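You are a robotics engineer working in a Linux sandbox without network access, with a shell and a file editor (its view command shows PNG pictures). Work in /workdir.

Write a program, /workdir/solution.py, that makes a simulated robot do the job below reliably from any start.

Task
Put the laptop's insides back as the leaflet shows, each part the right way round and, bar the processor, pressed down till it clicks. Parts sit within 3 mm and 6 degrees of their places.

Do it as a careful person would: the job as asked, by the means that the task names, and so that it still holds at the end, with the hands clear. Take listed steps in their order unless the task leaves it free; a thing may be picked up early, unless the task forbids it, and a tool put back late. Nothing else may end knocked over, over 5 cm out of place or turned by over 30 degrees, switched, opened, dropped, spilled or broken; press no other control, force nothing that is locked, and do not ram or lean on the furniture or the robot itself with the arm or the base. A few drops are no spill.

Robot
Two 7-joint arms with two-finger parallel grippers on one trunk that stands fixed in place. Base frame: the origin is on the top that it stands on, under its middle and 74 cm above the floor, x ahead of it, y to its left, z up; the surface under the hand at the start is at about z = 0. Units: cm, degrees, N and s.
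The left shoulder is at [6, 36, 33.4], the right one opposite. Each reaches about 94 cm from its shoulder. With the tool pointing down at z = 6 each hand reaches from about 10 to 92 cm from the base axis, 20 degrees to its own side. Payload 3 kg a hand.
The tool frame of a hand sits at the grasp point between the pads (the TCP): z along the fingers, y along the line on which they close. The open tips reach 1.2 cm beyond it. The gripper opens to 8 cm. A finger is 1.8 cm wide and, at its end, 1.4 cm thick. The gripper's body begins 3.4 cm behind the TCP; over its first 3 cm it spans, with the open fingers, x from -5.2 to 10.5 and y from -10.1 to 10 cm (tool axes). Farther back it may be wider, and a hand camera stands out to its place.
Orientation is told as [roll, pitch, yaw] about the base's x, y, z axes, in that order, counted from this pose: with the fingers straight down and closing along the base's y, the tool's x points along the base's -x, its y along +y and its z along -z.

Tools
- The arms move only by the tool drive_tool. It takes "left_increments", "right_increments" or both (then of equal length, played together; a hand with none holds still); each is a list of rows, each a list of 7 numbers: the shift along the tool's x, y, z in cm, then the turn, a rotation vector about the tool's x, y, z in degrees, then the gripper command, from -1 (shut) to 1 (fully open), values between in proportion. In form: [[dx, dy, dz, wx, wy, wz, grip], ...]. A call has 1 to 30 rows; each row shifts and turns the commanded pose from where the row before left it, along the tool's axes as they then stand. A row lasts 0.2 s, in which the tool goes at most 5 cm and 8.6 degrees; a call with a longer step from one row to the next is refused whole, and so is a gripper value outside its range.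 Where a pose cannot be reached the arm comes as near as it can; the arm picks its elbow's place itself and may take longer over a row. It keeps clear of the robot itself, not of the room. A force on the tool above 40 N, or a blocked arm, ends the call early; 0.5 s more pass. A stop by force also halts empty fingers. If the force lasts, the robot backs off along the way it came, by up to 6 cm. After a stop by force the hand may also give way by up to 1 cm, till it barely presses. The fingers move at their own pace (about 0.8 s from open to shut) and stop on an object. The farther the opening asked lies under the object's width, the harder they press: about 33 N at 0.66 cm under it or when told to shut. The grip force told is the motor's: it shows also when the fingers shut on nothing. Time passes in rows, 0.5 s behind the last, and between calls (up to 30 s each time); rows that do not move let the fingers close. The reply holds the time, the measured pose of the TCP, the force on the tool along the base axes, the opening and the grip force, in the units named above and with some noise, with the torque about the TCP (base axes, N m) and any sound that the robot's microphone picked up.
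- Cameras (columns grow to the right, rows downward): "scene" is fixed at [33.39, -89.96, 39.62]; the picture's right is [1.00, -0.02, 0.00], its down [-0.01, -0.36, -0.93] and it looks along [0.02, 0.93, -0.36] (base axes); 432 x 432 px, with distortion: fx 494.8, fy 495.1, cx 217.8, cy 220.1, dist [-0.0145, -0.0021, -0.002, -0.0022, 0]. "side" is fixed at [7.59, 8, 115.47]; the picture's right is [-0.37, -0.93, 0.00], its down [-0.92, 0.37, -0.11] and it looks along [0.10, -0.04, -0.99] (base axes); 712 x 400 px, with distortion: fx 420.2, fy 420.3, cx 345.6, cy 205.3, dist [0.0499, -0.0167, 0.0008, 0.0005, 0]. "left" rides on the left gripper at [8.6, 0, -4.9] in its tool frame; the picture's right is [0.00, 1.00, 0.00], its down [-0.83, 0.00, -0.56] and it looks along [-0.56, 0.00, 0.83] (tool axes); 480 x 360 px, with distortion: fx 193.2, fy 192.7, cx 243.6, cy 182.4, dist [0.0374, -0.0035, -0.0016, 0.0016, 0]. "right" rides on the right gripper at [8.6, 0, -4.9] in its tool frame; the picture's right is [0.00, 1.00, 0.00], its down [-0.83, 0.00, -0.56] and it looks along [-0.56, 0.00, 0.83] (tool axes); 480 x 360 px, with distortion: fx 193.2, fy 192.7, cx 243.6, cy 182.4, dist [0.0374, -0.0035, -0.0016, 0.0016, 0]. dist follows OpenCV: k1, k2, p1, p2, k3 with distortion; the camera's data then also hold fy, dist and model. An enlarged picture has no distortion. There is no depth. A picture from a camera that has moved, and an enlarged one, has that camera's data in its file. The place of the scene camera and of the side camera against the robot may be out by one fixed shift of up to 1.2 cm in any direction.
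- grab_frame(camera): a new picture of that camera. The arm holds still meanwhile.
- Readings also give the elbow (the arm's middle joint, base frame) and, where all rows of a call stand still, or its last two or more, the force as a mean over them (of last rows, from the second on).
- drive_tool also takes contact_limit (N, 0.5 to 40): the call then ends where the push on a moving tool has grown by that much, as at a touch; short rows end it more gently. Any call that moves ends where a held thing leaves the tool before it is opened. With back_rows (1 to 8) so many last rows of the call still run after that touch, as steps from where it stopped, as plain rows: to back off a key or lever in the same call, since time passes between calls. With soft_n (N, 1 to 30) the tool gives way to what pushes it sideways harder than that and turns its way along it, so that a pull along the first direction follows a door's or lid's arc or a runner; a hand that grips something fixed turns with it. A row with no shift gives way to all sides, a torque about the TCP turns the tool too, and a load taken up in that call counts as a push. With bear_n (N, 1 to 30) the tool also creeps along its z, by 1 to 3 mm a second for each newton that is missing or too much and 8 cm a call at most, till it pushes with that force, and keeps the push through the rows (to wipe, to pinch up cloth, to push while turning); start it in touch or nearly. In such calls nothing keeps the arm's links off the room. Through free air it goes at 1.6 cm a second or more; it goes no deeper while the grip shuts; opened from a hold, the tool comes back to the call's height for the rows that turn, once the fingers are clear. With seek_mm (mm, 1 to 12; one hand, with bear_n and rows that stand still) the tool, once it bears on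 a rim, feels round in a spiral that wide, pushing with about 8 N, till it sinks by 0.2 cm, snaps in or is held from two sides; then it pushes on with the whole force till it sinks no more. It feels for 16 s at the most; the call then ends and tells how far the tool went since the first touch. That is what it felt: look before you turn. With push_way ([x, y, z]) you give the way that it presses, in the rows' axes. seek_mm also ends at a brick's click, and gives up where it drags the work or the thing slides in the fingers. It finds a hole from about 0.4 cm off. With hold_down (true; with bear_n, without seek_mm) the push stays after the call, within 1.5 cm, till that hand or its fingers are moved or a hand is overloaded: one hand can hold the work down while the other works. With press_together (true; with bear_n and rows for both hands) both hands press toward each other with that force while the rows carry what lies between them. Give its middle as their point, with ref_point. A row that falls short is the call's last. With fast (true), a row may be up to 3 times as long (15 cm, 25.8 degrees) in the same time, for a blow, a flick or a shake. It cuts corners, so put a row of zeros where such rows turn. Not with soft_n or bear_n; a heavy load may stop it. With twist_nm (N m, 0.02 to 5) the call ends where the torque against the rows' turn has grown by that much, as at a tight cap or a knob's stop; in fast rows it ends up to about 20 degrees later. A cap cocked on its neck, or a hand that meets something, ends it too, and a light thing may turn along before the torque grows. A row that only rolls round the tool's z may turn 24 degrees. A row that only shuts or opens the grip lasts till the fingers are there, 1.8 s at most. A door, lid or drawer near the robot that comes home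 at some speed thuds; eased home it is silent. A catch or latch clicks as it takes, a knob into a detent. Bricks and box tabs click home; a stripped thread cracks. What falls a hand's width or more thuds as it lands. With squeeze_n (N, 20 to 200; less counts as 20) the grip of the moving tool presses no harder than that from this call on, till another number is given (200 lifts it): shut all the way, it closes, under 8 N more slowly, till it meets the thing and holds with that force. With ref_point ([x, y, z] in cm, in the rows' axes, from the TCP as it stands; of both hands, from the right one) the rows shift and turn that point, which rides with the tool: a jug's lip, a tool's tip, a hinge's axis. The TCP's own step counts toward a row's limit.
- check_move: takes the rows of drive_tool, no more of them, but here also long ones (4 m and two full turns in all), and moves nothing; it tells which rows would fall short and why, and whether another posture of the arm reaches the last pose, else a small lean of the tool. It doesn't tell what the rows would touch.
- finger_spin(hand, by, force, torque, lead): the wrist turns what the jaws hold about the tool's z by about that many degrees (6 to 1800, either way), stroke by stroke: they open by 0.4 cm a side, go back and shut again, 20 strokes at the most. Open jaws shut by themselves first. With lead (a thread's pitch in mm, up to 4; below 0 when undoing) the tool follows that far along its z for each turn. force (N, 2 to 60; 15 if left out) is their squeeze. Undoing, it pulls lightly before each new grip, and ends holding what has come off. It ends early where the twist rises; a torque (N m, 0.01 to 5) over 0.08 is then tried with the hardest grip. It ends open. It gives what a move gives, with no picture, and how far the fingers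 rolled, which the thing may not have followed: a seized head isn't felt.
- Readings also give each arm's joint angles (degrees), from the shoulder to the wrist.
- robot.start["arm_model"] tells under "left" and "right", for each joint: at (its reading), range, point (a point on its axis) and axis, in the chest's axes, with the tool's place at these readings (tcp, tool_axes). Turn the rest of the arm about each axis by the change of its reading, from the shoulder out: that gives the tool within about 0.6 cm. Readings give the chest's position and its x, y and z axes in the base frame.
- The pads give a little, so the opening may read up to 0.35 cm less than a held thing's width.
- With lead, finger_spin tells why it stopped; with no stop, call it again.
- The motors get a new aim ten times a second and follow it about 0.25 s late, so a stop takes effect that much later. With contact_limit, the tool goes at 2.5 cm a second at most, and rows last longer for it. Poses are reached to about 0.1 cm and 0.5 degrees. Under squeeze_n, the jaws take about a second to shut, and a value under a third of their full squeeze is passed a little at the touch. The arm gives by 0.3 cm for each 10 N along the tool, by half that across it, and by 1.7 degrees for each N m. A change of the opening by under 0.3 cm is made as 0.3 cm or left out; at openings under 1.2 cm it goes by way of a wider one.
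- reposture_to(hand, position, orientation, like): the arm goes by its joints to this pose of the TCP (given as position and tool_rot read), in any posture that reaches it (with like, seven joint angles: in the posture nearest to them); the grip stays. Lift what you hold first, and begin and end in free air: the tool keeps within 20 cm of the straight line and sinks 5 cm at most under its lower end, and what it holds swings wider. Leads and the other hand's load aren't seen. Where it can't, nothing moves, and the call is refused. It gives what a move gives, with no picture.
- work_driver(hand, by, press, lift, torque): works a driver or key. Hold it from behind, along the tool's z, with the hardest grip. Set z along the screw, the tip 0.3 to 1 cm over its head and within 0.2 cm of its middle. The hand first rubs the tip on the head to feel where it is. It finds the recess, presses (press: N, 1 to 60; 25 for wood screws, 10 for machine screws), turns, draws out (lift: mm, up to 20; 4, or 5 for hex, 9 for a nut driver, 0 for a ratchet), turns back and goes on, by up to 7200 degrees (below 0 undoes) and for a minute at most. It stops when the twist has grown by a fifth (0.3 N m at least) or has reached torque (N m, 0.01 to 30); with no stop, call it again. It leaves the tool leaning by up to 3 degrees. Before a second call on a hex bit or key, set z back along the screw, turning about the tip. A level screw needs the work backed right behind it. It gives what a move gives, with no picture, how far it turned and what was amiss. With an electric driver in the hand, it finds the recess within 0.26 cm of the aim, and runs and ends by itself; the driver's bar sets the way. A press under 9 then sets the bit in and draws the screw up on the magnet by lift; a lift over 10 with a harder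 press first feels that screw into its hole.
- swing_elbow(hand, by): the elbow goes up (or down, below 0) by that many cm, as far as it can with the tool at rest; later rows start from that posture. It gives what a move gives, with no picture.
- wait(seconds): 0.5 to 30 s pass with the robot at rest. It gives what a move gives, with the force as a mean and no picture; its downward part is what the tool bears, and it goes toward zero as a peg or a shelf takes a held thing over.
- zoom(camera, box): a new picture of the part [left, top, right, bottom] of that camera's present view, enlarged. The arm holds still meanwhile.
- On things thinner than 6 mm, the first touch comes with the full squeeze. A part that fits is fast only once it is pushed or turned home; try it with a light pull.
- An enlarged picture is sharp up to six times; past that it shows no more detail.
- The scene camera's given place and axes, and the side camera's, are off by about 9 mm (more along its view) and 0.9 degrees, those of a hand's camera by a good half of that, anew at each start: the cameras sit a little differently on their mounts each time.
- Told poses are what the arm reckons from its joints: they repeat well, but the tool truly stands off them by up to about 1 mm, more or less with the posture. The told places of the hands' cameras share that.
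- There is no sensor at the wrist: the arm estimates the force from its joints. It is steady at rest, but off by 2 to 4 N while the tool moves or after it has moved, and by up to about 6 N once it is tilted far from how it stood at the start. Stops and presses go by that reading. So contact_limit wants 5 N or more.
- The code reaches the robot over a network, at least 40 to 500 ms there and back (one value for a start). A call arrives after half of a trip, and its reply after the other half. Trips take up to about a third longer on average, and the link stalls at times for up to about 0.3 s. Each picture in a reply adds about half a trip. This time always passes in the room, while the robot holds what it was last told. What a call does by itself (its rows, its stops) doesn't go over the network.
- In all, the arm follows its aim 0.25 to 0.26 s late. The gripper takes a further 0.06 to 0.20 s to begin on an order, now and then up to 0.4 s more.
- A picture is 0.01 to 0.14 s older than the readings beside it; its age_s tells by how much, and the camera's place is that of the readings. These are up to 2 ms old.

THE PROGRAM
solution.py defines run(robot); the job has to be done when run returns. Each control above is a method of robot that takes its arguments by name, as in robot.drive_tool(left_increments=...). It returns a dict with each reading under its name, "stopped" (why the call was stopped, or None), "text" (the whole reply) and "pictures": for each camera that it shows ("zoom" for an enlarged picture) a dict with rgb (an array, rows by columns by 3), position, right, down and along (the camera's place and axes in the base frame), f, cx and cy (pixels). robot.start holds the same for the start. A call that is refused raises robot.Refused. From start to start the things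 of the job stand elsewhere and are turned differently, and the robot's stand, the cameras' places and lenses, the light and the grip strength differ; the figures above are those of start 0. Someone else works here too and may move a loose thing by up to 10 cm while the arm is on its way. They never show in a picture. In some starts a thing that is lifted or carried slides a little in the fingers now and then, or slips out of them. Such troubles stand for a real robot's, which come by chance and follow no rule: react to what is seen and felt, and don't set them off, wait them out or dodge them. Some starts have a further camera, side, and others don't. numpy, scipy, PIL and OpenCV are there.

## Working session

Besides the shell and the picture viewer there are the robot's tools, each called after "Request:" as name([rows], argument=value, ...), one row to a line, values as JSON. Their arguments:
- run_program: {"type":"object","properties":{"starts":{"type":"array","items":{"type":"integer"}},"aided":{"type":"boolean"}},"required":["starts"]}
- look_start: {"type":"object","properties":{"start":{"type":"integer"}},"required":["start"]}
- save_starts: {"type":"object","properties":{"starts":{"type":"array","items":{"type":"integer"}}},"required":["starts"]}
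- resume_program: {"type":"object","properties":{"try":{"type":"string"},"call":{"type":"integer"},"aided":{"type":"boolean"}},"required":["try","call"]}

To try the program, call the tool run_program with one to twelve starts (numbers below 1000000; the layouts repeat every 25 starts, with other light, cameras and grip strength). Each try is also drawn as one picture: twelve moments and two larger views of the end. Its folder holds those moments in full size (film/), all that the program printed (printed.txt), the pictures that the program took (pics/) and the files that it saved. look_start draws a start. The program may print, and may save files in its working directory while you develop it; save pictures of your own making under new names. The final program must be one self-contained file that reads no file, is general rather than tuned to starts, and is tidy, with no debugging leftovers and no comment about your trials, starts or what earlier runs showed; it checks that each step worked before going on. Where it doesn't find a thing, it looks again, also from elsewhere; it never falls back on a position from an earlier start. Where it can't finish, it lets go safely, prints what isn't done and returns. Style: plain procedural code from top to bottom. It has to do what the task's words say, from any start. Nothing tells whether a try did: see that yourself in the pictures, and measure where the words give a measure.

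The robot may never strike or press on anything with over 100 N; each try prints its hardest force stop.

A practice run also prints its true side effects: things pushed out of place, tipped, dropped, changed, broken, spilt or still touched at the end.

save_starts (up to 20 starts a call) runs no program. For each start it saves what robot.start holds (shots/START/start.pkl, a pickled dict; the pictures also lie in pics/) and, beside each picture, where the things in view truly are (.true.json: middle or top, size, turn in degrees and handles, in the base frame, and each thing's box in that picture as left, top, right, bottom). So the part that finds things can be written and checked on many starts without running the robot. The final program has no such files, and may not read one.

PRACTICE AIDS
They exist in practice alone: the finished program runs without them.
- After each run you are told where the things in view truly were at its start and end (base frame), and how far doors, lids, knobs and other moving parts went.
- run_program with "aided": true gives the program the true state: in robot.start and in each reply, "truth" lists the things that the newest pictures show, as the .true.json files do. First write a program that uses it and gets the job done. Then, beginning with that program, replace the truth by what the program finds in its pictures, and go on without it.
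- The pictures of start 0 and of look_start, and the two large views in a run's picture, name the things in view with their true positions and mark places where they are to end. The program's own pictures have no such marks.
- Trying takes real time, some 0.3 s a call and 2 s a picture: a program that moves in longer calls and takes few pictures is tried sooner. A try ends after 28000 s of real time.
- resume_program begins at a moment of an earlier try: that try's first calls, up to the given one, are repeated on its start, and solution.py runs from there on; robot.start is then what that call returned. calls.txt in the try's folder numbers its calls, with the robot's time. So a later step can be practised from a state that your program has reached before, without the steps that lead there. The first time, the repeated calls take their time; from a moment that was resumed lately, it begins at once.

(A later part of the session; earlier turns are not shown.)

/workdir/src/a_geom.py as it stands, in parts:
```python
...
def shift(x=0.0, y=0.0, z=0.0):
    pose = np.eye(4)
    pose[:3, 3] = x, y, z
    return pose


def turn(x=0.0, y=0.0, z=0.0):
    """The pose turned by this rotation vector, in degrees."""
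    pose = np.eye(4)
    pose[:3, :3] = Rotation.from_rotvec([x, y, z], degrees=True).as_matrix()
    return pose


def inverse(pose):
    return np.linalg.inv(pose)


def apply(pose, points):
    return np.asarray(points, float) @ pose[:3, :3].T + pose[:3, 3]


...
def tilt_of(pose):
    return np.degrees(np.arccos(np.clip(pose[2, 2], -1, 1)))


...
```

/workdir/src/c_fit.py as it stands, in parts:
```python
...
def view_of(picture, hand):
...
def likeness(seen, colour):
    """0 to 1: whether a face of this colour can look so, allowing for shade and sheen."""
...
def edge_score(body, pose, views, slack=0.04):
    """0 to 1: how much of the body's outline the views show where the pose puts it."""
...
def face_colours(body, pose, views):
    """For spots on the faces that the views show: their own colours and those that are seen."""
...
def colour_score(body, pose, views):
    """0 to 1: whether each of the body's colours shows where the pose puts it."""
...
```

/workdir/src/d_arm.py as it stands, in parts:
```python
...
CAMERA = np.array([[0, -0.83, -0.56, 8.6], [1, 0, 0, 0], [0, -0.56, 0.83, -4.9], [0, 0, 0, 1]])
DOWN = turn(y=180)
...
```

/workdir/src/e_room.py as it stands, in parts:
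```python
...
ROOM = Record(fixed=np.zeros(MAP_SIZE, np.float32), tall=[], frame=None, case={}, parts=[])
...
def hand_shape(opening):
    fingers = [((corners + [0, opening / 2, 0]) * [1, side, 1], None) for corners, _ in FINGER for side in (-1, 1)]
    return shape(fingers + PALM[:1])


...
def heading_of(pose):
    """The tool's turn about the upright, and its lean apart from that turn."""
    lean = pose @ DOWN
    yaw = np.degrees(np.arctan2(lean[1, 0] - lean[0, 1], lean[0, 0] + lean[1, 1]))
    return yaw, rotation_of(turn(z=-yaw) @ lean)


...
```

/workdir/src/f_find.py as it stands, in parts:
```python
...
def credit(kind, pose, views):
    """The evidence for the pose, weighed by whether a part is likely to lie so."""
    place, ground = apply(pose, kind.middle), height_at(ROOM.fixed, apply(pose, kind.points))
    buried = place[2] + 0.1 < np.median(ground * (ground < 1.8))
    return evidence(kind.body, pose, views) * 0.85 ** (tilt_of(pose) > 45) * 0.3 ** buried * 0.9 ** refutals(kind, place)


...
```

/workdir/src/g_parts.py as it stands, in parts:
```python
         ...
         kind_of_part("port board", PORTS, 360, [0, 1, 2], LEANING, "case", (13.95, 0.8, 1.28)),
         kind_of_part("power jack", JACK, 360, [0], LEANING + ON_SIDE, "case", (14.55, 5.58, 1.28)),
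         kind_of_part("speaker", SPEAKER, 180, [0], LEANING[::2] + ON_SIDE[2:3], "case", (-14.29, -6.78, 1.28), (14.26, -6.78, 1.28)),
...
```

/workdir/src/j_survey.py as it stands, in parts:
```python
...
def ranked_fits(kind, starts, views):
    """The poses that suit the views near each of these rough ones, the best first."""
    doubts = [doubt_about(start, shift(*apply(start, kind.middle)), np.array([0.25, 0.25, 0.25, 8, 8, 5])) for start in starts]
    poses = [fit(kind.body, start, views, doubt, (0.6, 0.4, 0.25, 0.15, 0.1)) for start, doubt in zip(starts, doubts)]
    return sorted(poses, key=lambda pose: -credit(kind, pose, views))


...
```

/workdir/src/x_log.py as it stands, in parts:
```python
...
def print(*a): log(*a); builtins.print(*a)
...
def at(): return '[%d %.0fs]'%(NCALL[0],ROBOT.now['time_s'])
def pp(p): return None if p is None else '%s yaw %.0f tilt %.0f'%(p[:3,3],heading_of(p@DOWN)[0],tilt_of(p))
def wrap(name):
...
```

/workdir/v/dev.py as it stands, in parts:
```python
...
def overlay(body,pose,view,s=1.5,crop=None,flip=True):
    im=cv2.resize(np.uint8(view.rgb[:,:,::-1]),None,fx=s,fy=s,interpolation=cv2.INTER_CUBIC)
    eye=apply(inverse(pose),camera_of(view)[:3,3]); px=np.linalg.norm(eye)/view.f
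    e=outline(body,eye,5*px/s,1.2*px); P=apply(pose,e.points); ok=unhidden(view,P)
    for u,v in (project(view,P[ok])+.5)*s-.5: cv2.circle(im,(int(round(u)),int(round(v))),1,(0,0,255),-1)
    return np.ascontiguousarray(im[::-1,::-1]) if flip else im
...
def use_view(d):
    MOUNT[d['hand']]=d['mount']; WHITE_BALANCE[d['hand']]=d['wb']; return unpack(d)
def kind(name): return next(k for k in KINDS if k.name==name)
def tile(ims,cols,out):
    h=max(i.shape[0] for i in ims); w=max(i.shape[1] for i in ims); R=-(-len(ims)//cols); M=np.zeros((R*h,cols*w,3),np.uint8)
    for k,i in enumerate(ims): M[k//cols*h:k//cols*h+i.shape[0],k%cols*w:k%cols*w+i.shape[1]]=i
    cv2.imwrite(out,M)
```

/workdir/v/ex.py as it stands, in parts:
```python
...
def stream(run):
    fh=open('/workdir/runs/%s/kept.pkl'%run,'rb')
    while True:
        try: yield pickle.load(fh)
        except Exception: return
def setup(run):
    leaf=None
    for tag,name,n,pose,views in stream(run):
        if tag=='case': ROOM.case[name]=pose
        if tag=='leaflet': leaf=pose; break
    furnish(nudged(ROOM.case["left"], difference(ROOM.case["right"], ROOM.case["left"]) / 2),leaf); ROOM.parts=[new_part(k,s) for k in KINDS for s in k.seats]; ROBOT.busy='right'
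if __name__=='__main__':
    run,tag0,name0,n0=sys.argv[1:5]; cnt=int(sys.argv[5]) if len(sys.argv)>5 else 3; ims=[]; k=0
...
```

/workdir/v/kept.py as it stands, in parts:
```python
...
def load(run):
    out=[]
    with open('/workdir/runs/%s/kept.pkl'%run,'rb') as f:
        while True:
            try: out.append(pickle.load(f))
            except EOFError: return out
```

View /tmp/a.png

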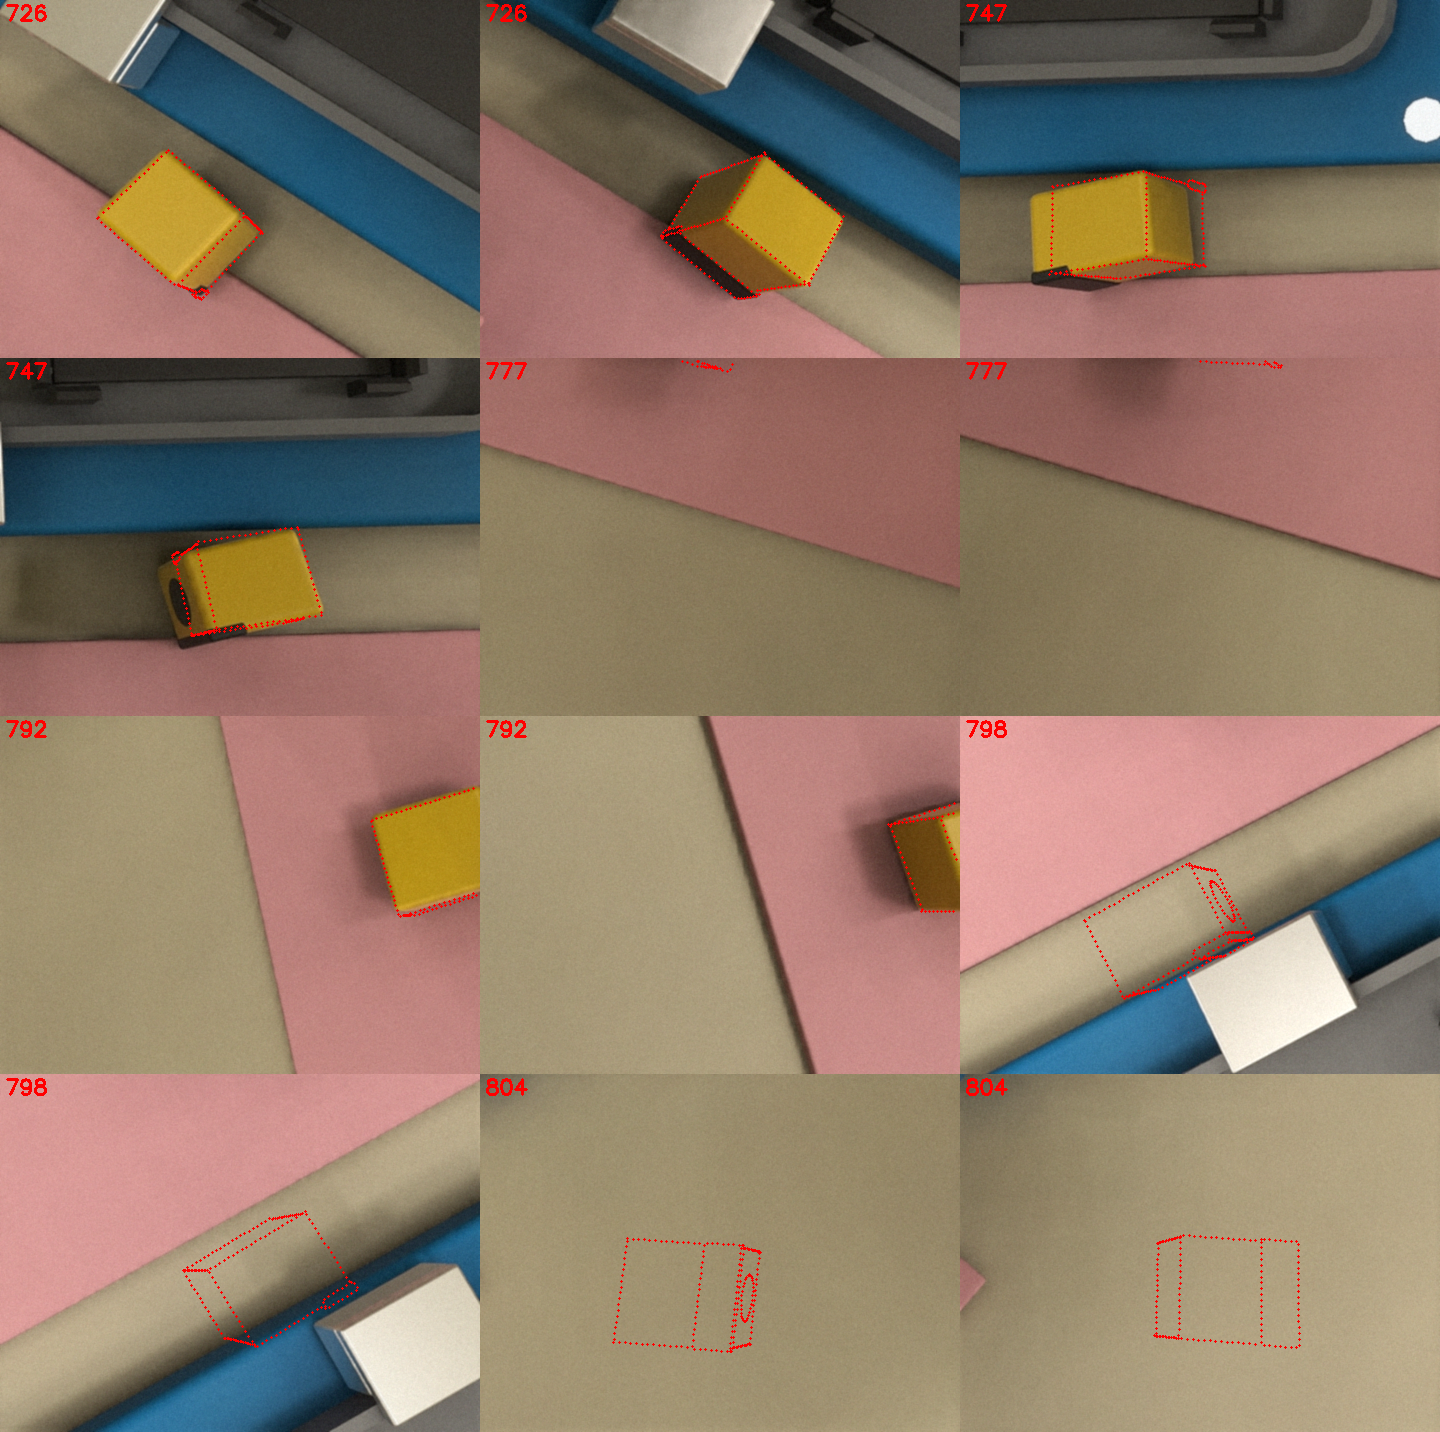

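```bash
cd /workdir && cat src/c_fit.py src/f_find.py; cat v/dev.py
```

```text
# ---------------------------------------------------------------- fitting shapes to pictures

MOUNT = {"left": np.eye(4), "right": np.eye(4)}  # how each hand camera sits, against its told place
WHITE_BALANCE = {"left": np.ones(3), "right": np.ones(3)}


def view_of(picture, hand):
    told = np.eye(4)
    axes = np.array([picture["right"], picture["down"], picture["along"]], float).T
    told[:3, :3] = Rotation.from_matrix(axes).as_matrix()
    told[:3, 3] = picture["position"]
    return Record(rgb=np.uint8(picture["rgb"]), told=told, hand=hand, f=picture["f"],
                  centre=np.array([picture["cx"], picture["cy"]]), flattened={}, hiding=[])


def camera_of(view):
    return view.told @ MOUNT[view.hand]


def project(view, points):
    local = apply(inverse(camera_of(view)), points)
    return view.centre + view.f * local[..., :2] / np.maximum(local[..., 2:], 0.1)


def in_picture(view, pixels, margin=2):
    return np.all((pixels > margin) & (pixels < np.array(view.rgb.shape[1::-1]) - 1 - margin), axis=-1)


def colours_at(view, pixels, blur):
    blurred = cv2.GaussianBlur(np.float32(view.rgb), (0, 0), max(blur, 0.7))
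    found = cv2.remap(blurred, np.float32(pixels), None, cv2.INTER_LINEAR, borderMode=cv2.BORDER_REPLICATE)
    return found * np.float32(WHITE_BALANCE[view.hand])


def is_shiny(colour):
    return np.all(colour == STEEL, axis=-1) | np.all(colour == CHROME, axis=-1)


def likeness(seen, colour):
    """0 to 1: whether a face of this colour can look so, allowing for shade and sheen."""
    light, own_light = seen.mean(-1, keepdims=True), colour.mean(-1, keepdims=True)
    hue, own_hue = (seen - light) / np.maximum(light + 25, 75), (colour - own_light) / (own_light + 25)
    depth = np.clip(dot(hue, own_hue) / (dot(own_hue, own_hue) + 1e-4), 0.4, 1.35)
    shiny = is_shiny(colour)
    hue_off = np.linalg.norm(hue - depth[..., None] * own_hue, axis=-1)
    hue_off = np.maximum(hue_off - np.where(shiny, 0.16, 0.05 + 0.1 * np.linalg.norm(own_hue, axis=-1)), 0) / 0.08
    light_off = np.abs(np.log((light + 20) / (own_light + 20))[..., 0] + 0.1)
    light_off = np.maximum(light_off - np.where(shiny, 0.7, 0.4), 0) / 0.2
    return np.nan_to_num(np.exp(-0.5 * (hue_off ** 2 + light_off ** 2)), nan=1.0)


def unhidden(view, points):
    """Which points the camera sees past the things that are known to stand in its way."""
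    eye = camera_of(view)[:3, 3]
    free = in_picture(view, project(view, points))
    for body, pose in view.hiding:
        if free.any():
            origin = apply(inverse(pose), eye)
            free[free] = cast(body, origin, apply(inverse(pose), points[free]) - origin)[0] > 0.995
    return free


def outline(body, eye, spacing, sidestep):
    """Points on the edges that show from the eye, with the colours on either side."""
    facing = body.planes[:, :3] @ eye + body.planes[:, 3] > 0
    a, b = body.sides.T
    sharp = dot(body.planes[a, :3], body.planes[b, :3]) < 0.65
    shown = np.where(sharp, facing[a] | facing[b], facing[a] != facing[b]) & np.isfinite(body.colours[a, 0])
    span = body.ends[:, 1] - body.ends[:, 0]
    length = np.linalg.norm(span, axis=1)
    count = np.where(shown, np.ceil(np.sqrt(length * np.minimum(length, 3.0)) / spacing), 0).astype(int)
    edge = np.repeat(np.arange(len(count)), count)
    share = (np.arange(len(edge)) - (np.cumsum(count) - count)[edge] + 0.5) / count[edge]
    points = body.ends[edge, 0] + share[:, None] * span[edge]
    across = unit(np.cross(points - eye, span[edge]))
    faces = np.stack([cast(body, eye, points + side * sidestep * across - eye)[1] for side in (-1, 1)], 1)
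    own = np.where(sharp[edge, None], (faces == a[edge, None]) | (faces == b[edge, None]),
                   (faces >= 0) & (body.owner[faces] == body.owner[a[edge], None]))
    colours = np.where(faces[..., None] >= 0, body.colours[faces], np.nan)
    normals = body.planes[faces, :3]
    contrast = np.linalg.norm(colours[:, 0] - colours[:, 1], axis=1) / 70
    contrast += 0.3 * np.linalg.norm(normals[:, 0] - normals[:, 1], axis=1)
    weight = np.clip(np.nan_to_num(contrast, nan=1.0), 0, 1) * np.minimum(length[edge] / spacing, 1)
    slant_a, slant_b = dot(body.planes[a[edge], :3], across), dot(body.planes[b[edge], :3], across)
    inset = (sharp & (facing[a] != facing[b]))[edge] * body.rounding[a[edge]] * np.maximum(np.abs(slant_a + slant_b) - 1, 0)
    points -= (inset * np.sign(slant_a + slant_b))[:, None] * across
    keep = own.any(1) & (weight > 0.05) & ~np.any((faces >= 0) & np.isnan(colours[..., 0]), axis=1)
    return Record(points=points[keep], across=across[keep], along=unit(span[edge])[keep], edge=edge[keep],
                  colours=colours[keep], weight=weight[keep])


STEPS = np.arange(-15, 16)
SHAPE_DOUBT = 0.02


def edge_matches(body, pose, view, reach):
    """For points on the body's edges: the steps in colour that lie across them, within reach."""
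    camera = camera_of(view)
    eye = apply(inverse(pose), camera[:3, 3])
    pixel = np.linalg.norm(eye) / view.f
    spacing = np.linalg.norm(body.high - body.low) ** 0.5 * (0.06 + 0.12 * reach)
    edges = outline(body, eye, spacing, max(1.2 * pixel, reach / 12))
    points = apply(pose, edges.points)
    seen = unhidden(view, points)
    if seen.sum() < 3:
        return None
    points, colours, weight = points[seen], edges.colours[seen], edges.weight[seen]
    pixels = project(view, points)
    along = unit(project(view, points + 0.01 * edges.along[seen] @ pose[:3, :3].T) - pixels)
    normal = along[:, ::-1] * [1, -1]
    normal *= np.sign(dot(normal, project(view, points + 0.01 * edges.across[seen] @ pose[:3, :3].T) - pixels))[:, None]
    local = apply(inverse(camera), points)
    scale = view.f / local[:, 2]
    stride = max(reach / 12 / pixel, 0.7)
    line = pixels[:, None] + stride * STEPS[:, None] * normal[:, None]
    lines = [line + k * 1.5 * max(stride, 1.2) * along[:, None] for k in (-1, 0, 1)]
    taps = np.split(colours_at(view, np.concatenate(lines), 0.6 * stride), 3)
    profile = sum(taps) / 3
    level = np.log(profile + 25)
    rise = level[:, 2:] - level[:, :-2]
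    size = np.linalg.norm(rise, axis=-1)
    slant = np.linalg.norm(np.log(taps[2] + 25) - np.log(taps[0] + 25), axis=-1)[:, 3:-3] * stride / max(stride, 1.2)
    before, peak, after = size[:, 1:-3], size[:, 2:-2], size[:, 3:-1]
    offset = STEPS[3:-3] + 0.5 * np.clip((before - after) / np.minimum(before + after - 2 * peak, -1e-6), -1, 1)
    strength = (peak > before) * (peak >= after) * peak ** 2 / (peak ** 2 + 0.06 ** 2 + 2 * slant ** 2)
    strength *= 0.75 + 0.25 * peak / (peak + 0.2)
    strength *= 0.25 + 0.75 * likeness(profile[:, :-6], colours[:, :1]) * likeness(profile[:, 6:], colours[:, 1:])
    expected = np.log(colours[:, 1] + 25) - np.log(colours[:, 0] + 25)
    sure = (np.linalg.norm(expected, axis=1) > 0.45) & ~is_shiny(colours).any(1)
    strength[sure[:, None] & (dot(rise[:, 2:-2], expected[:, None]) < 0)] *= 0.15
    strength *= in_picture(view, line[:, 3:-3])
    pull = np.c_[normal, -dot(normal, local[:, :2]) / local[:, 2]]
    base_pull = pull @ camera[:3, :3].T
    return Record(offset=offset * (stride / scale)[:, None], strength=strength, weight=weight, stride=stride / scale,
                  by_pose=np.c_[base_pull, np.radians(np.cross(points - pose[:3, 3], base_pull))],
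                  by_mount=-np.c_[pull, np.radians(np.cross(local, pull))],
                  share=weight.sum() / edges.weight.sum(), edge=edges.edge[seen], pixels=pixels, normal=normal)


def all_matches(body, pose, views, reach):
    found = [match for match in (edge_matches(body, pose, view, reach) for view in views) if match]
    for index, match in enumerate(found):
        match.group = match.edge + index * len(body.ends)
    return found and Record(**{key: np.concatenate([np.atleast_1d(vars(match)[key]) for match in found])
                               for key in vars(found[0])})


def best_step(match, slopes, stiffness, centre):
    """Random search for the step that brings most edge points onto steps in the picture."""
    table = np.maximum(match.strength, 0.7 * maximum_filter1d(match.strength, 3, axis=1))
    table = np.maximum(table, 0.3 * maximum_filter1d(match.strength, 5, axis=1)) * match.weight[:, None]
    table = np.pad(table, ((0, 0), (1, 1))).astype(np.float32)
    rate = np.float32(slopes / match.stride[:, None])
    middle = table.shape[1] // 2
    spread = np.linalg.inv(stiffness + (rate.T * match.weight) @ rate / match.weight.sum() / 9)
    best = np.zeros(slopes.shape[1])
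    for count in (900, 400, 300):
        steps = np.r_[[best], RANDOM.multivariate_normal(best, spread, count)]
        index = np.clip(np.float32(steps) @ rate.T + middle + 0.5, 0, 2 * middle).astype(int)
        score = table[np.arange(len(table)), index].sum(1) / match.weight.sum()
        score -= 0.01 * dot((steps - centre) @ stiffness, steps - centre)
        top = steps[np.argsort(-score)[:25]]
        best, spread = top[0], 0.6 * np.cov(top.T) + 0.05 * spread
    return best


def polished_step(match, slopes, stiffness, centre, step):
    """Robust least squares on the nearest steps in the picture. No edge counts as surer than the shape itself."""
    for width in (2.0, 1.5, 1.5, 1.2, 1.2):
        miss = (match.offset - (slopes @ step)[:, None]) / (width * match.stride[:, None])
        claim = match.strength * np.exp(-0.5 * miss ** 2)
        nearest = np.arange(len(claim)), claim.argmax(1)
        weight = match.weight * claim[nearest] / (4 * match.stride) ** 2
        weight /= 1 + np.bincount(match.group, weight)[match.group] * SHAPE_DOUBT ** 2
        step = np.linalg.solve((slopes.T * weight) @ slopes + stiffness,
                               slopes.T @ (weight * match.offset[nearest]) + stiffness @ centre)
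    return step


def fit(body, start, views, doubt, reaches=(0.6, 0.3, 0.15)):
    """The pose near start that suits the views. Doubt is how far off start may be: 3 shifts, 3 turns."""
    stiffness = np.diag(1 / np.square(doubt)) if np.ndim(doubt) == 1 else np.linalg.inv(doubt)
    pose = start
    for reach in reaches:
        match = all_matches(body, pose, views, reach)
        if not match:
            break
        centre = difference(start, pose)
        step = best_step(match, match.by_pose, stiffness, centre) if reach > 0.2 else np.zeros(6)
        pose = nudged(pose, polished_step(match, match.by_pose, stiffness, centre, step))
    return pose


def edge_score(body, pose, views, slack=0.04):
    """0 to 1: how much of the body's outline the views show where the pose puts it."""
    match = all_matches(body, pose, views, 4 * slack)
    if not match or match.share.sum() < 0.3:
        return 0.0
    claim = match.strength * np.exp(-0.5 * (match.offset / np.maximum(slack, match.stride)[:, None]) ** 2)
    return float(np.average(claim.max(1), weights=match.weight))


def face_colours(body, pose, views):
    """For spots on the faces that the views show: their own colours and those that are seen."""
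    own, seen = [np.zeros((0, 3))], [np.zeros((0, 3))]
    for view in views:
        eye = apply(inverse(pose), camera_of(view)[:3, 3])
        rays = RANDOM.uniform(body.low, body.high, (600, 3)) - eye
        depth, faces = cast(body, eye, rays)
        coloured = (faces >= 0) & np.isfinite(body.colours[faces, 0])
        points = apply(pose, eye + rays[coloured] * depth[coloured, None])
        shown = unhidden(view, points)
        if shown.any():
            own.append(body.colours[faces[coloured]][shown])
            seen.append(colours_at(view, project(view, points[shown])[None], 0.7)[0])
    return np.concatenate(own), np.concatenate(seen)


def colour_score(body, pose, views):
    """0 to 1: whether each of the body's colours shows where the pose puts it."""
    own, seen = face_colours(body, pose, views)
    alike = likeness(seen, own)
    groups = [alike[np.all(own == colour, axis=1)] for colour in np.unique(own, axis=0)]
    if len(own) < 100:
        return 0.0
    return float(np.exp(np.average([np.log(group.mean() + 0.01) for group in groups],
                                   weights=[min(len(group), 25) for group in groups])))


def evidence(body, pose, views):
    """0 to 1: how sure it is that the views show the body at the pose."""
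    pixel = max(np.linalg.norm(camera_of(view)[:3, 3] - pose[:3, 3]) / view.f for view in views)
    return edge_score(body, pose, views, max(0.05, pixel)) * colour_score(body, pose, views)


def calibrate_mount(hand, body, rough, pairs):
    """Fits the mount of a hand camera, together with the pose of a body on the table, to pairs of views from several sides."""
    MOUNT[hand], views, seen = np.eye(4), sum(pairs, []), []
    spots = np.array([(x, y, 0) for x in (-8, 8) for y in (-6, 6)])
    for pair in pairs:
        sight = pair[0].told[:3, 2]
        poses = [fit(body, shift(*depth * sight) @ rough, pair, [1, 1, 1, 1, 1, 1], (3, 1.5, 0.8, 0.4)) for depth in (0, 1.5, -1.5)]
        seen.append(apply(inverse(pair[0].told) @ max(poses, key=lambda pose: edge_score(body, pose, pair, 0.1)), spots))

    def misses(step):
        found = [apply(pair[0].told @ nudged(np.eye(4), step[6:]), points) for pair, points in zip(pairs, seen)]
        return np.r_[np.ravel(found - apply(nudged(shift(z=-rough[2, 3]) @ rough, step[:6]), spots)), 10 * step[2], 0.05 * step[6:]]

    step = least_squares(misses, np.zeros(12), loss="soft_l1", f_scale=0.05).x
    pose, MOUNT[hand] = nudged(shift(z=-rough[2, 3]) @ rough, step[:6]), nudged(np.eye(4), step[6:])
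    stiffness = np.diag(1 / np.square([1, 1, 0.005, 2, 2, 2, 1, 1, 1, 2, 2, 2]))
    for reach in (0.7, 0.5, 0.3, 0.2, 0.15, 0.12, 0.12, 0.12):
        match = all_matches(body, pose, views, reach)
        centre = np.r_[0, 0, -pose[2, 3], np.zeros(9)]
        step = polished_step(match, np.c_[match.by_pose, match.by_mount], stiffness, centre, np.zeros(12))
        pose = nudged(pose, step[:6])
        MOUNT[hand] = MOUNT[hand] @ shift(*step[6:9]) @ turn(*step[9:])
    return pose
# ---------------------------------------------------------------- searching pictures for shapes

LEVEL, MARGIN = 1.0, 60


def from_above(view, cell):
    """The part of the table that the view shows, laid flat."""
    if cell not in view.flattened:
        x, y = np.mgrid[-2:70:cell, -78:66:cell]
        points = np.stack([x, y, np.full_like(x, LEVEL)], -1)
        rows, columns = np.nonzero(in_picture(view, project(view, points)))
        points = points[rows.min():rows.max() + 1, columns.min():columns.max() + 1]
        pixel = np.linalg.norm(points.mean((0, 1)) - camera_of(view)[:3, 3]) / view.f
        coarse = points[::3, ::3]
        seen = unhidden(view, coarse.reshape(-1, 3)).reshape(coarse.shape[:2])
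        seen = seen.repeat(3, 0).repeat(3, 1)[:points.shape[0], :points.shape[1]]
        view.flattened[cell] = Record(rgb=colours_at(view, project(view, points), 0.4 * cell / pixel), seen=seen, cell=cell,
                                      origin=points[0, 0].copy(), layers={})
    return view.flattened[cell]


def layer(flat, key):
    """How well, in per cent, each spot shows a colour, or an edge in one of eight directions."""
    if key not in flat.layers:
        if isinstance(key, tuple):
            response = cv2.dilate(np.float32(likeness(flat.rgb, np.float32(key))), np.ones((2, 2)))
        else:
            level = np.log(flat.rgb + 25)
            slope = np.sum((cv2.Sobel(level, -1, 0, 1) + 1j * cv2.Sobel(level, -1, 1, 0)) ** 2, axis=-1) / 16
            slope /= np.abs(slope) + 0.1 ** 2
            response = np.maximum(np.real(slope * np.exp(-1j * key * np.pi / 4)), 0) ** 3 / (np.abs(slope) ** 2 + 1e-6)
            response = cv2.dilate(np.float32(response), np.ones((3, 3)))
            response = response - 0.5 * cv2.blur(response, (11, 11))
        flat.layers[key] = np.pad(np.int8(np.where(flat.seen, 100 * response, 25)), MARGIN, constant_values=25)
    return flat.layers[key]


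def pattern_of(body, rest, cell):
    """Edge points and colour spots of the body, as it looks from above when it lies in the rest pose."""
    eye = apply(inverse(rest), [0, 0, 200.0])
    edges = outline(body, eye, cell, cell / 2)
    chosen = np.searchsorted(np.cumsum(edges.weight), np.linspace(0, edges.weight.sum(), 50)[1:-1])
    along = edges.along[chosen] @ rest[:3, :3].T
    rays = RANDOM.uniform(body.low, body.high, (800, 3)) - eye
    depth, faces = cast(body, eye, rays)
    colours = np.nan_to_num(np.where(faces[:, None] >= 0, body.colours[faces], 0))
    spots = apply(rest, eye + rays * np.minimum(depth, 2)[:, None])
    patches = [(tuple(colour), spots[np.all(colours == colour, axis=1)]) for colour in np.unique(colours, axis=0) if colour.any()]
    patches = [(colour, found[:int(np.sqrt(len(found)) * 0.8)]) for colour, found in patches if len(found) > 12]
    points = apply(rest, edges.points[chosen])
    return Record(points=points, normals=np.arctan2(along[:, 1], along[:, 0]) + np.pi / 2, patches=patches, rest=rest,
                  radius=np.linalg.norm(points[:, :2], axis=1).max(), height=points[:, 2].mean(), cell=cell)


def likely_poses(view, pattern, period, count):
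    """The best places and turns for the pattern in the view, with their scores."""
    flat = from_above(view, pattern.cell)
    rows, columns = flat.seen.shape
    sight = flat.origin + flat.cell * np.r_[np.argwhere(flat.seen | ~flat.seen.any()).mean(0), 0] - camera_of(view)[:3, 3]

    def mean_response(keys, points):
        cells = np.round((points - np.outer(points[:, 2] - pattern.height, sight / sight[2])) / flat.cell).astype(int) + MARGIN
        total = np.zeros((rows, columns), np.int16)
        for key, (i, j, _) in zip(keys, cells.tolist()):
            total += layer(flat, key)[i:i + rows, j:j + columns]
        return np.maximum(total, 0) / np.float32(100 * len(cells))

    best, best_yaw = np.zeros((rows, columns), np.float32), np.zeros((rows, columns))
    for yaw in np.linspace(0, period, int(period / min(15, np.degrees(2.4 * flat.cell / pattern.radius))) + 1, endpoint=False):
        directions = np.round((pattern.normals + np.radians(yaw)) * 8 / np.pi).astype(int) % 8
        score = mean_response(directions.tolist(), apply(turn(z=yaw), pattern.points))
        for colour, spots in pattern.patches:
            score *= mean_response([colour] * len(spots), apply(turn(z=yaw), spots)) ** (2 / len(pattern.patches))
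        best_yaw[score > best] = yaw
        best = np.maximum(best, score)
    peaks = np.argwhere(flat.seen & (best == cv2.dilate(best, np.ones((9, 9)))))
    peaks = peaks[np.argsort(-best[tuple(peaks.T)])[:count]]
    return [(float(best[i, j]), shift(*(flat.origin + [flat.cell * i, flat.cell * j, -pattern.height]))
             @ turn(z=best_yaw[i, j]) @ pattern.rest) for i, j in peaks]


def settled(kind, pose, view, heights):
    """The pose slid along the line of sight till the part rests on what is known to be below it."""
    sight = pose[:3, 3] - camera_of(view)[:3, 3]
    for _ in range(2):
        points = apply(pose, kind.points)
        ground = height_at(heights, points)
        pose = shift(*sight / sight[2] * (np.percentile(ground * (ground < 4), 70) - points[:, 2].min())) @ pose
    return pose


def sighting_doubt(kind, pose, view):
    """Covariance of a pose that is known from one view alone."""
    sight = unit(pose[:3, 3] - camera_of(view)[:3, 3])
    lean = min(40 / kind.size, 10)
    doubt = doubt_about(pose, shift(*apply(pose, kind.middle)), np.array([0.2, 0.2, 0.1, lean, lean, 5]))
    doubt[:3, :3] += 0.35 ** 2 * np.outer(sight, sight)
    return doubt


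def refutals(kind, place):
    """How often a part of this kind was taken to be at the place and was not there."""
    return sum(np.linalg.norm((place - other)[:2]) < 1.5 for other in kind.refuted)


def credit(kind, pose, views):
    """The evidence for the pose, weighed by whether a part is likely to lie so."""
    place, ground = apply(pose, kind.middle), height_at(ROOM.fixed, apply(pose, kind.points))
    buried = place[2] + 0.1 < np.median(ground * (ground < 1.8))
    return evidence(kind.body, pose, views) * 0.85 ** (tilt_of(pose) > 45) * 0.3 ** buried * 0.9 ** refutals(kind, place)


def sightings(kind, views, rests, known, together=False):
    """Poses in which the views may show a part of this kind, among the things that are known."""
    def novelty(pose):
        place = apply(pose, kind.middle)
        return (1 - height_at(known.taken, place)) * 0.65 ** refutals(kind, place)

    proposals = []
    for rest in rests:
        pattern = pattern_of(kind.body, rest @ shift(*-kind.middle), 0.2 if kind.size < 7 else 0.35)
        period = kind.period if tilt_of(rest) < 1 else 360
        poses = [(score, settled(kind, pose, view, known.heights), view)
                 for view in views for score, pose in likely_poses(view, pattern, period, 6)]
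        poses.sort(key=lambda proposal: -proposal[0] * novelty(proposal[1]))
        proposals += poses[:(3 if together else 10 if len(rests) == 1 else 5) * len(kind.seats)]
    found = []
    for _, pose, view in proposals:
        doubt, used = sighting_doubt(kind, pose, view), views if together else [view]
        pose = fit(kind.body, pose, used, doubt, (0.7, 0.4, 0.25, 0.15) if together else (0.7, 0.4, 0.25))
        found.append(Record(pose=pose, place=apply(pose, kind.middle), doubt=doubt, score=credit(kind, pose, used) * novelty(pose)))
    return found


def distinct(kind, found):
    """The surest of the sightings in each place, leaving out the parts of this kind that are known."""
    kept, places = [], [middle_of(part) for part in ROOM.parts if part.kind is kind and part.pose is not None]
    for sighting in sorted(found, key=lambda sighting: -sighting.score):
        if all(np.linalg.norm((sighting.place - place)[:2]) > 0.4 + kind.size / 5 for place in places):
            kept.append(sighting)
            places.append(sighting.place)
    return kept
import sys,pickle,time,glob,json
sys.path.insert(0,'/workdir/v')
import numpy as np, cv2
np.set_printoptions(precision=2,suppress=True,linewidth=170)
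for f in sorted(glob.glob('/workdir/src/[a-w]_*.py')): exec(compile(open(f).read(),f,'exec'))
from montage import montage
import ortho as O
def overlay(body,pose,view,s=1.5,crop=None,flip=True):
    im=cv2.resize(np.uint8(view.rgb[:,:,::-1]),None,fx=s,fy=s,interpolation=cv2.INTER_CUBIC)
    eye=apply(inverse(pose),camera_of(view)[:3,3]); px=np.linalg.norm(eye)/view.f
    e=outline(body,eye,5*px/s,1.2*px); P=apply(pose,e.points); ok=unhidden(view,P)
    for u,v in (project(view,P[ok])+.5)*s-.5: cv2.circle(im,(int(round(u)),int(round(v))),1,(0,0,255),-1)
    return np.ascontiguousarray(im[::-1,::-1]) if flip else im
def orth(view,pose,x0,x1,y0,y1,z,s,grid=0.5):
    return O.ortho(dict(rgb=np.uint8(view.rgb),f=view.f,cx=view.centre[0],cy=view.centre[1]),pose,x0,x1,y0,y1,z,s,T=camera_of(view),grid=grid)[0]
def face_offsets(body,pose,views,reach=0.25,thr=0.015):
    sets=pose if views is None else [(pose,views)]
    ms=[(all_matches(body,p,v,reach),p) for p,v in sets]
    for m,p in ms: m.pull=m.by_pose[:,:3]@p[:3,:3]
    m=Record(**{k:np.concatenate([vars(m)[k] for m,_ in ms]) for k in vars(ms[0][0])})
    a,b=body.sides[m.edge].T; t=unit(body.ends[m.edge,1]-body.ends[m.edge,0])
    A=np.linalg.inv(np.stack([body.planes[a,:3],body.planes[b,:3],t],1))
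    pull=m.pull
    n=len(body.planes); J=np.zeros((len(a),n)); i=np.arange(len(a))
    J[i,a]+=dot(pull,A[:,:,0]); J[i,b]+=dot(pull,A[:,:,1])
    step=np.zeros(n)
    for w in (5,4,3,2,2,1.5,1.5,1.2):
        miss=(m.offset-(J@step)[:,None])/(w*m.stride[:,None]); c=m.strength*np.exp(-.5*miss**2); k=c.argmax(1)
        W=m.weight*c[i,k]/0.03**2; H=(J.T*W)@J+np.eye(n)/0.15**2
        step=np.linalg.solve(H,J.T@(W*m.offset[i,k]))
    sd=np.sqrt(np.diag(np.linalg.inv(H)))
    for s,(c,col) in enumerate(body.solids):
        if col is None: continue
        idx=np.where(body.owner==s)[0]; out=[]
        if len(idx)>8:
            ax=np.argmax(np.abs(body.planes[idx,:3]).max(0)*0+[(np.abs(body.planes[idx,k])<1e-4).sum() for k in range(3)])
            side=[j for j in idx if abs(body.planes[j,ax])<1e-4]; o=[k for k in range(3) if k!=ax]
            if side:
                B=np.c_[body.planes[side][:,o],np.ones(len(side))]/sd[side,None]
                r=np.linalg.lstsq(B,step[side]/sd[side],rcond=None)[0]
                out.append('c{}={} dr={:.2f}'.format(''.join('xyz'[k] for k in o),c.mean(0)[o]+r[:2],r[2]))
            idx=[j for j in idx if j not in side]
        for j in idx:
            k=np.abs(body.planes[j,:3]).argmax(); sg=body.planes[j,k]
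            if abs(sg)>0.99 and sd[j]<0.04: out.append('xyz'[k]+('1' if sg>0 else '0')+'=%.2f'%((-body.planes[j,3]+step[j])*sg)+('(%+.2f)'%(step[j]*sg) if abs(step[j])>thr else ''))
        print(' ',s,c.mean(0).round(1),' '.join(sorted(out)))

def unpack(d):
    return Record(rgb=d["rgb"],told=d['told'],hand=d['hand'],f=d['f'],centre=d['centre'],blurred={},flattened={},hiding=[(hand_shape(d['w']),d['tool'])],tool=d['tool'])
def lib(name): exec(open('/workdir/v/'+name).read().split('\nif __na'+'me__')[0],globals())
from kept import load as kept
def use_view(d):
    MOUNT[d['hand']]=d['mount']; WHITE_BALANCE[d['hand']]=d['wb']; return unpack(d)
def kind(name): return next(k for k in KINDS if k.name==name)
def tile(ims,cols,out):
    h=max(i.shape[0] for i in ims); w=max(i.shape[1] for i in ims); R=-(-len(ims)//cols); M=np.zeros((R*h,cols*w,3),np.uint8)
    for k,i in enumerate(ims): M[k//cols*h:k//cols*h+i.shape[0],k%cols*w:k%cols*w+i.shape[1]]=i
    cv2.imwrite(out,M)
```

```bash
cd /workdir && ls runs/035_start310/pics | wc -l; ls runs/035_start310/pics | sed -n '300,312p'; grep -n zoom runs/035_start310/calls.txt | awk -F'[: ]' '$2>700 && $2<795 {printf "%s ", $2}'; cat runs/035_start310/pics/$(ls runs/035_start310/pics | grep json | sed -n 160p)
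```

```text
558
413_zoom.png
416_zoom.json
416_zoom.png
422_zoom.json
422_zoom.png
429_zoom.json
429_zoom.png
432_zoom.json
432_zoom.png
439_zoom.json
439_zoom.png
445_zoom.json
445_zoom.png
702 705 717 720 723 726 735 738 744 747 750 756 759 768 771 774 777 780 783 786 789 792 {"position": [45.27, 2.58, 18.69], "right": [0.2591, 0.9658, -0.0042], "down": [0.9602, -0.2571, 0.1099], "along": [0.1049, -0.0325, -0.994], "f": 552.0, "cx": 406.9, "cy": 239.3, "age_s": 0.032}
```

```bash
cd /workdir && cat > v/jk.py <<'E'
exec(open('/workdir/v/ex.py').read().split('\nif __na'+'me__')[0])
import os
def cams(run):
    for tag,name,n,pose,views in stream(run):
        if tag=='case': use_view(views[0])
        if tag=='leaflet': break
def pic(run,n,hand,w=8):
    d=json.load(open('/workdir/runs/%s/pics/%03d_zoom.json'%(run,n))); d['rgb']=cv2.imread('/workdir/runs/%s/pics/%03d_zoom.png'%(run,n))[:,:,::-1]
    v=view_of(d,hand); v.hiding=[(hand_shape(w),v.told@inverse(CAMERA)),*ROOM.tall]; return v
def pp(p): return None if p is None else '%s yaw %.0f tilt %.0f'%(p[:3,3],heading_of(p@DOWN)[0],tilt_of(p))
def detail(K,p,views):
    own,seen=face_colours(K.body,p,views); al=likeness(seen,own)
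    return 'mid %s x%s z%s edge %.2f col %.2f cred %.2f '%(apply(p,K.middle),p[:3,0].round(1),p[:3,2].round(1),edge_score(K.body,p,views,0.05),colour_score(K.body,p,views),credit(K,p,views))+' '.join('%d:%.2f(%d)'%(c[0],al[np.all(own==c,1)].mean(),np.all(own==c,1).sum()) for c in np.unique(own,axis=0))
if __name__=='__main__':
    run='035_start310'; setup(run); cams(run); K=kind('power jack'); ims=[]
    for ns,place in (((735,738,744,747),(29.2,21.95,0.7)),((768,771),(46.8,43.8,0.8)),((783,786),(46.8,43.8,0.8)),((717,720,723,726),(31.3,22.3,0.9))):
        views=[pic(run,n,'left') for n in ns]
        starts=[shift(*place)@turn(z=dy)@turn(*v)@shift(*-K.middle) for v in Rotation.create_group("O").as_rotvec(degrees=True) for dy in (-8,8)]
        R=ranked_fits(K,starts,views); print(ns)
        for p in R[:6]: print('  ',detail(K,p,views))
        ims+=[overlay(K.body,R[0],v,1.0) for v in views]
    tile(ims,4,'/tmp/a.png')
E
export OMP_NUM_THREADS=1 OPENBLAS_NUM_THREADS=1; time python3 v/jk.py
```

```text
Traceback (most recent call last):
  File "/workdir/v/jk.py", line 17, in <module>
    views=[pic(run,n,'left') for n in ns]
           ~~~^^^^^^^^^^^^^^
  File "/workdir/v/jk.py", line 8, in pic
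    d=json.load(open('/workdir/runs/%s/pics/%03d_zoom.json'%(run,n))); d['rgb']=cv2.imread('/workdir/runs/%s/pics/%03d_zoom.png'%(run,n))[:,:,::-1]
                ~~~~^^^^^^^^^^^^^^^^^^^^^^^^^^^^^^^^^^^^^^^^^^^^^^^^
FileNotFoundError: [Errno 2] No such file or directory: '/workdir/runs/035_start310/pics/738_zoom.json'

real	0m0.950s
user	0m0.799s
sys	0m0.111s
```

View /tmp/a.png

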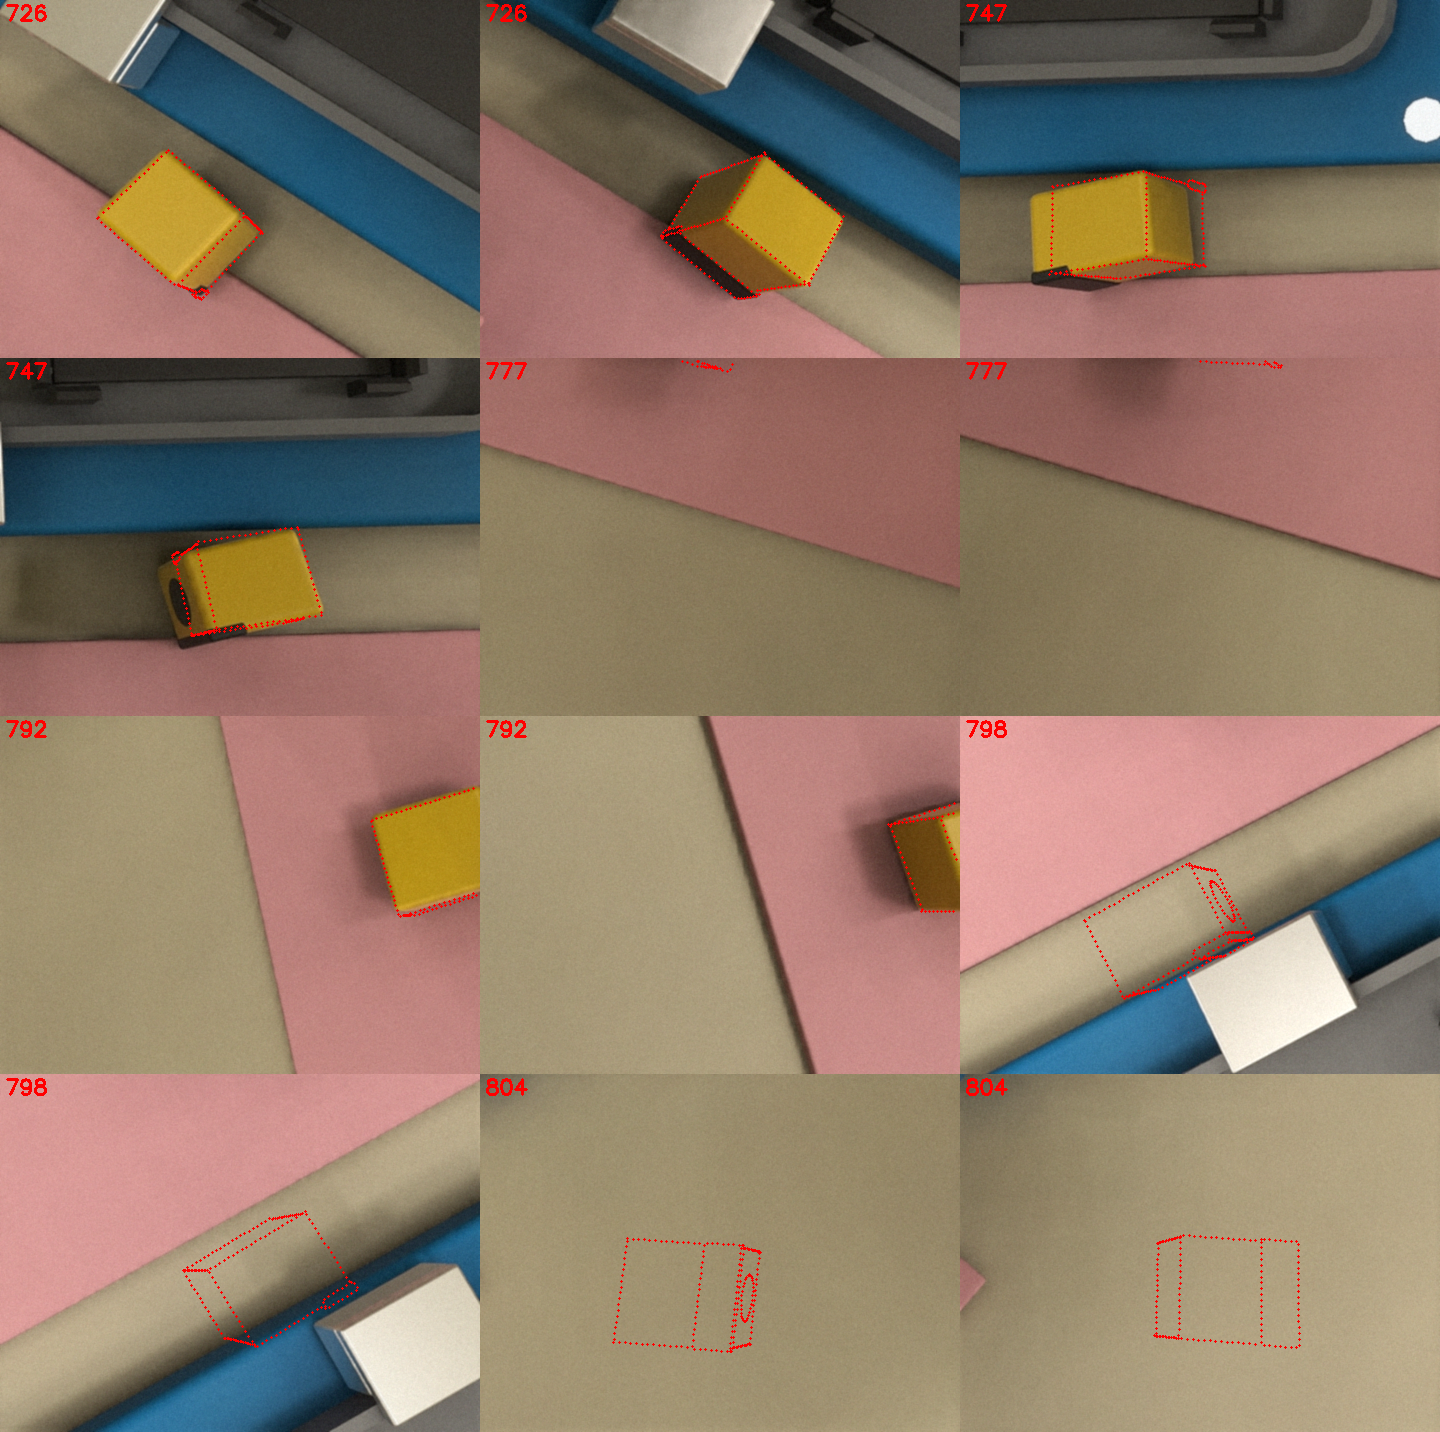

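```bash
cd /workdir && ls runs/035_start310/pics | grep json | sed 's/_zoom.json//' | sort -n | tr '\n' ' ' | cut -c1-1400; grep -c zoom runs/035_start310/calls.txt
```

```text
000_left.json 000_right.json 000_scene.json 000_side.json 006 009 010 013 014 018 019 022 023 027 028 031 032 039 040 044 045 048 049 053 054 057 058 061 063 067 071 075 078 082 085 089 092 095 099 102 105 109 112 118 122 125 129 132 135 139 142 148 151 155 162 165 166 176 179 190 193 196 203 206 207 217 220 223 226 230 233 239 245 249 250 259 262 273 278 281 284 291 294 295 304 307 318 321 325 328 331 334 337 340 347 350 351 361 364 374 377 381 387 390 391 400 404 413 416 422 429 432 439 445 449 450 460 463 476 479 484 490 493 494 504 507 517 520 523 530 533 534 543 546 557 560 563 566 569 572 575 578 581 585 588 591 594 599 602 622 625 645 648 666 669 684 687 694 700 703 704 713 716 728 732 735 741 744 745 754 757 770 773 776 779 788 791 798 801 804 810 813 822 825 828 831 835 838 841 844 847 850 853 856 859 862 865 868 871 874 877 880 883 886 889 893 896 899 902 910 913 916 919 922 925 928 931 935 938 941 944 947 950 953 956 959 962 965 968 973 976 979 982 985 988 994 997 1000 1003 1006 1009 1012 1015 1018 1021 1024 1029 1032 1035 1038 1041 1044 1047 1050 1053 1057 1060 1063 1066 1069 1072 1075 1078 1081 1084 1087 1090 1093 1096 1099 1102 1105 1108 1113 1116 1119 1123 1126 1129 
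275
```

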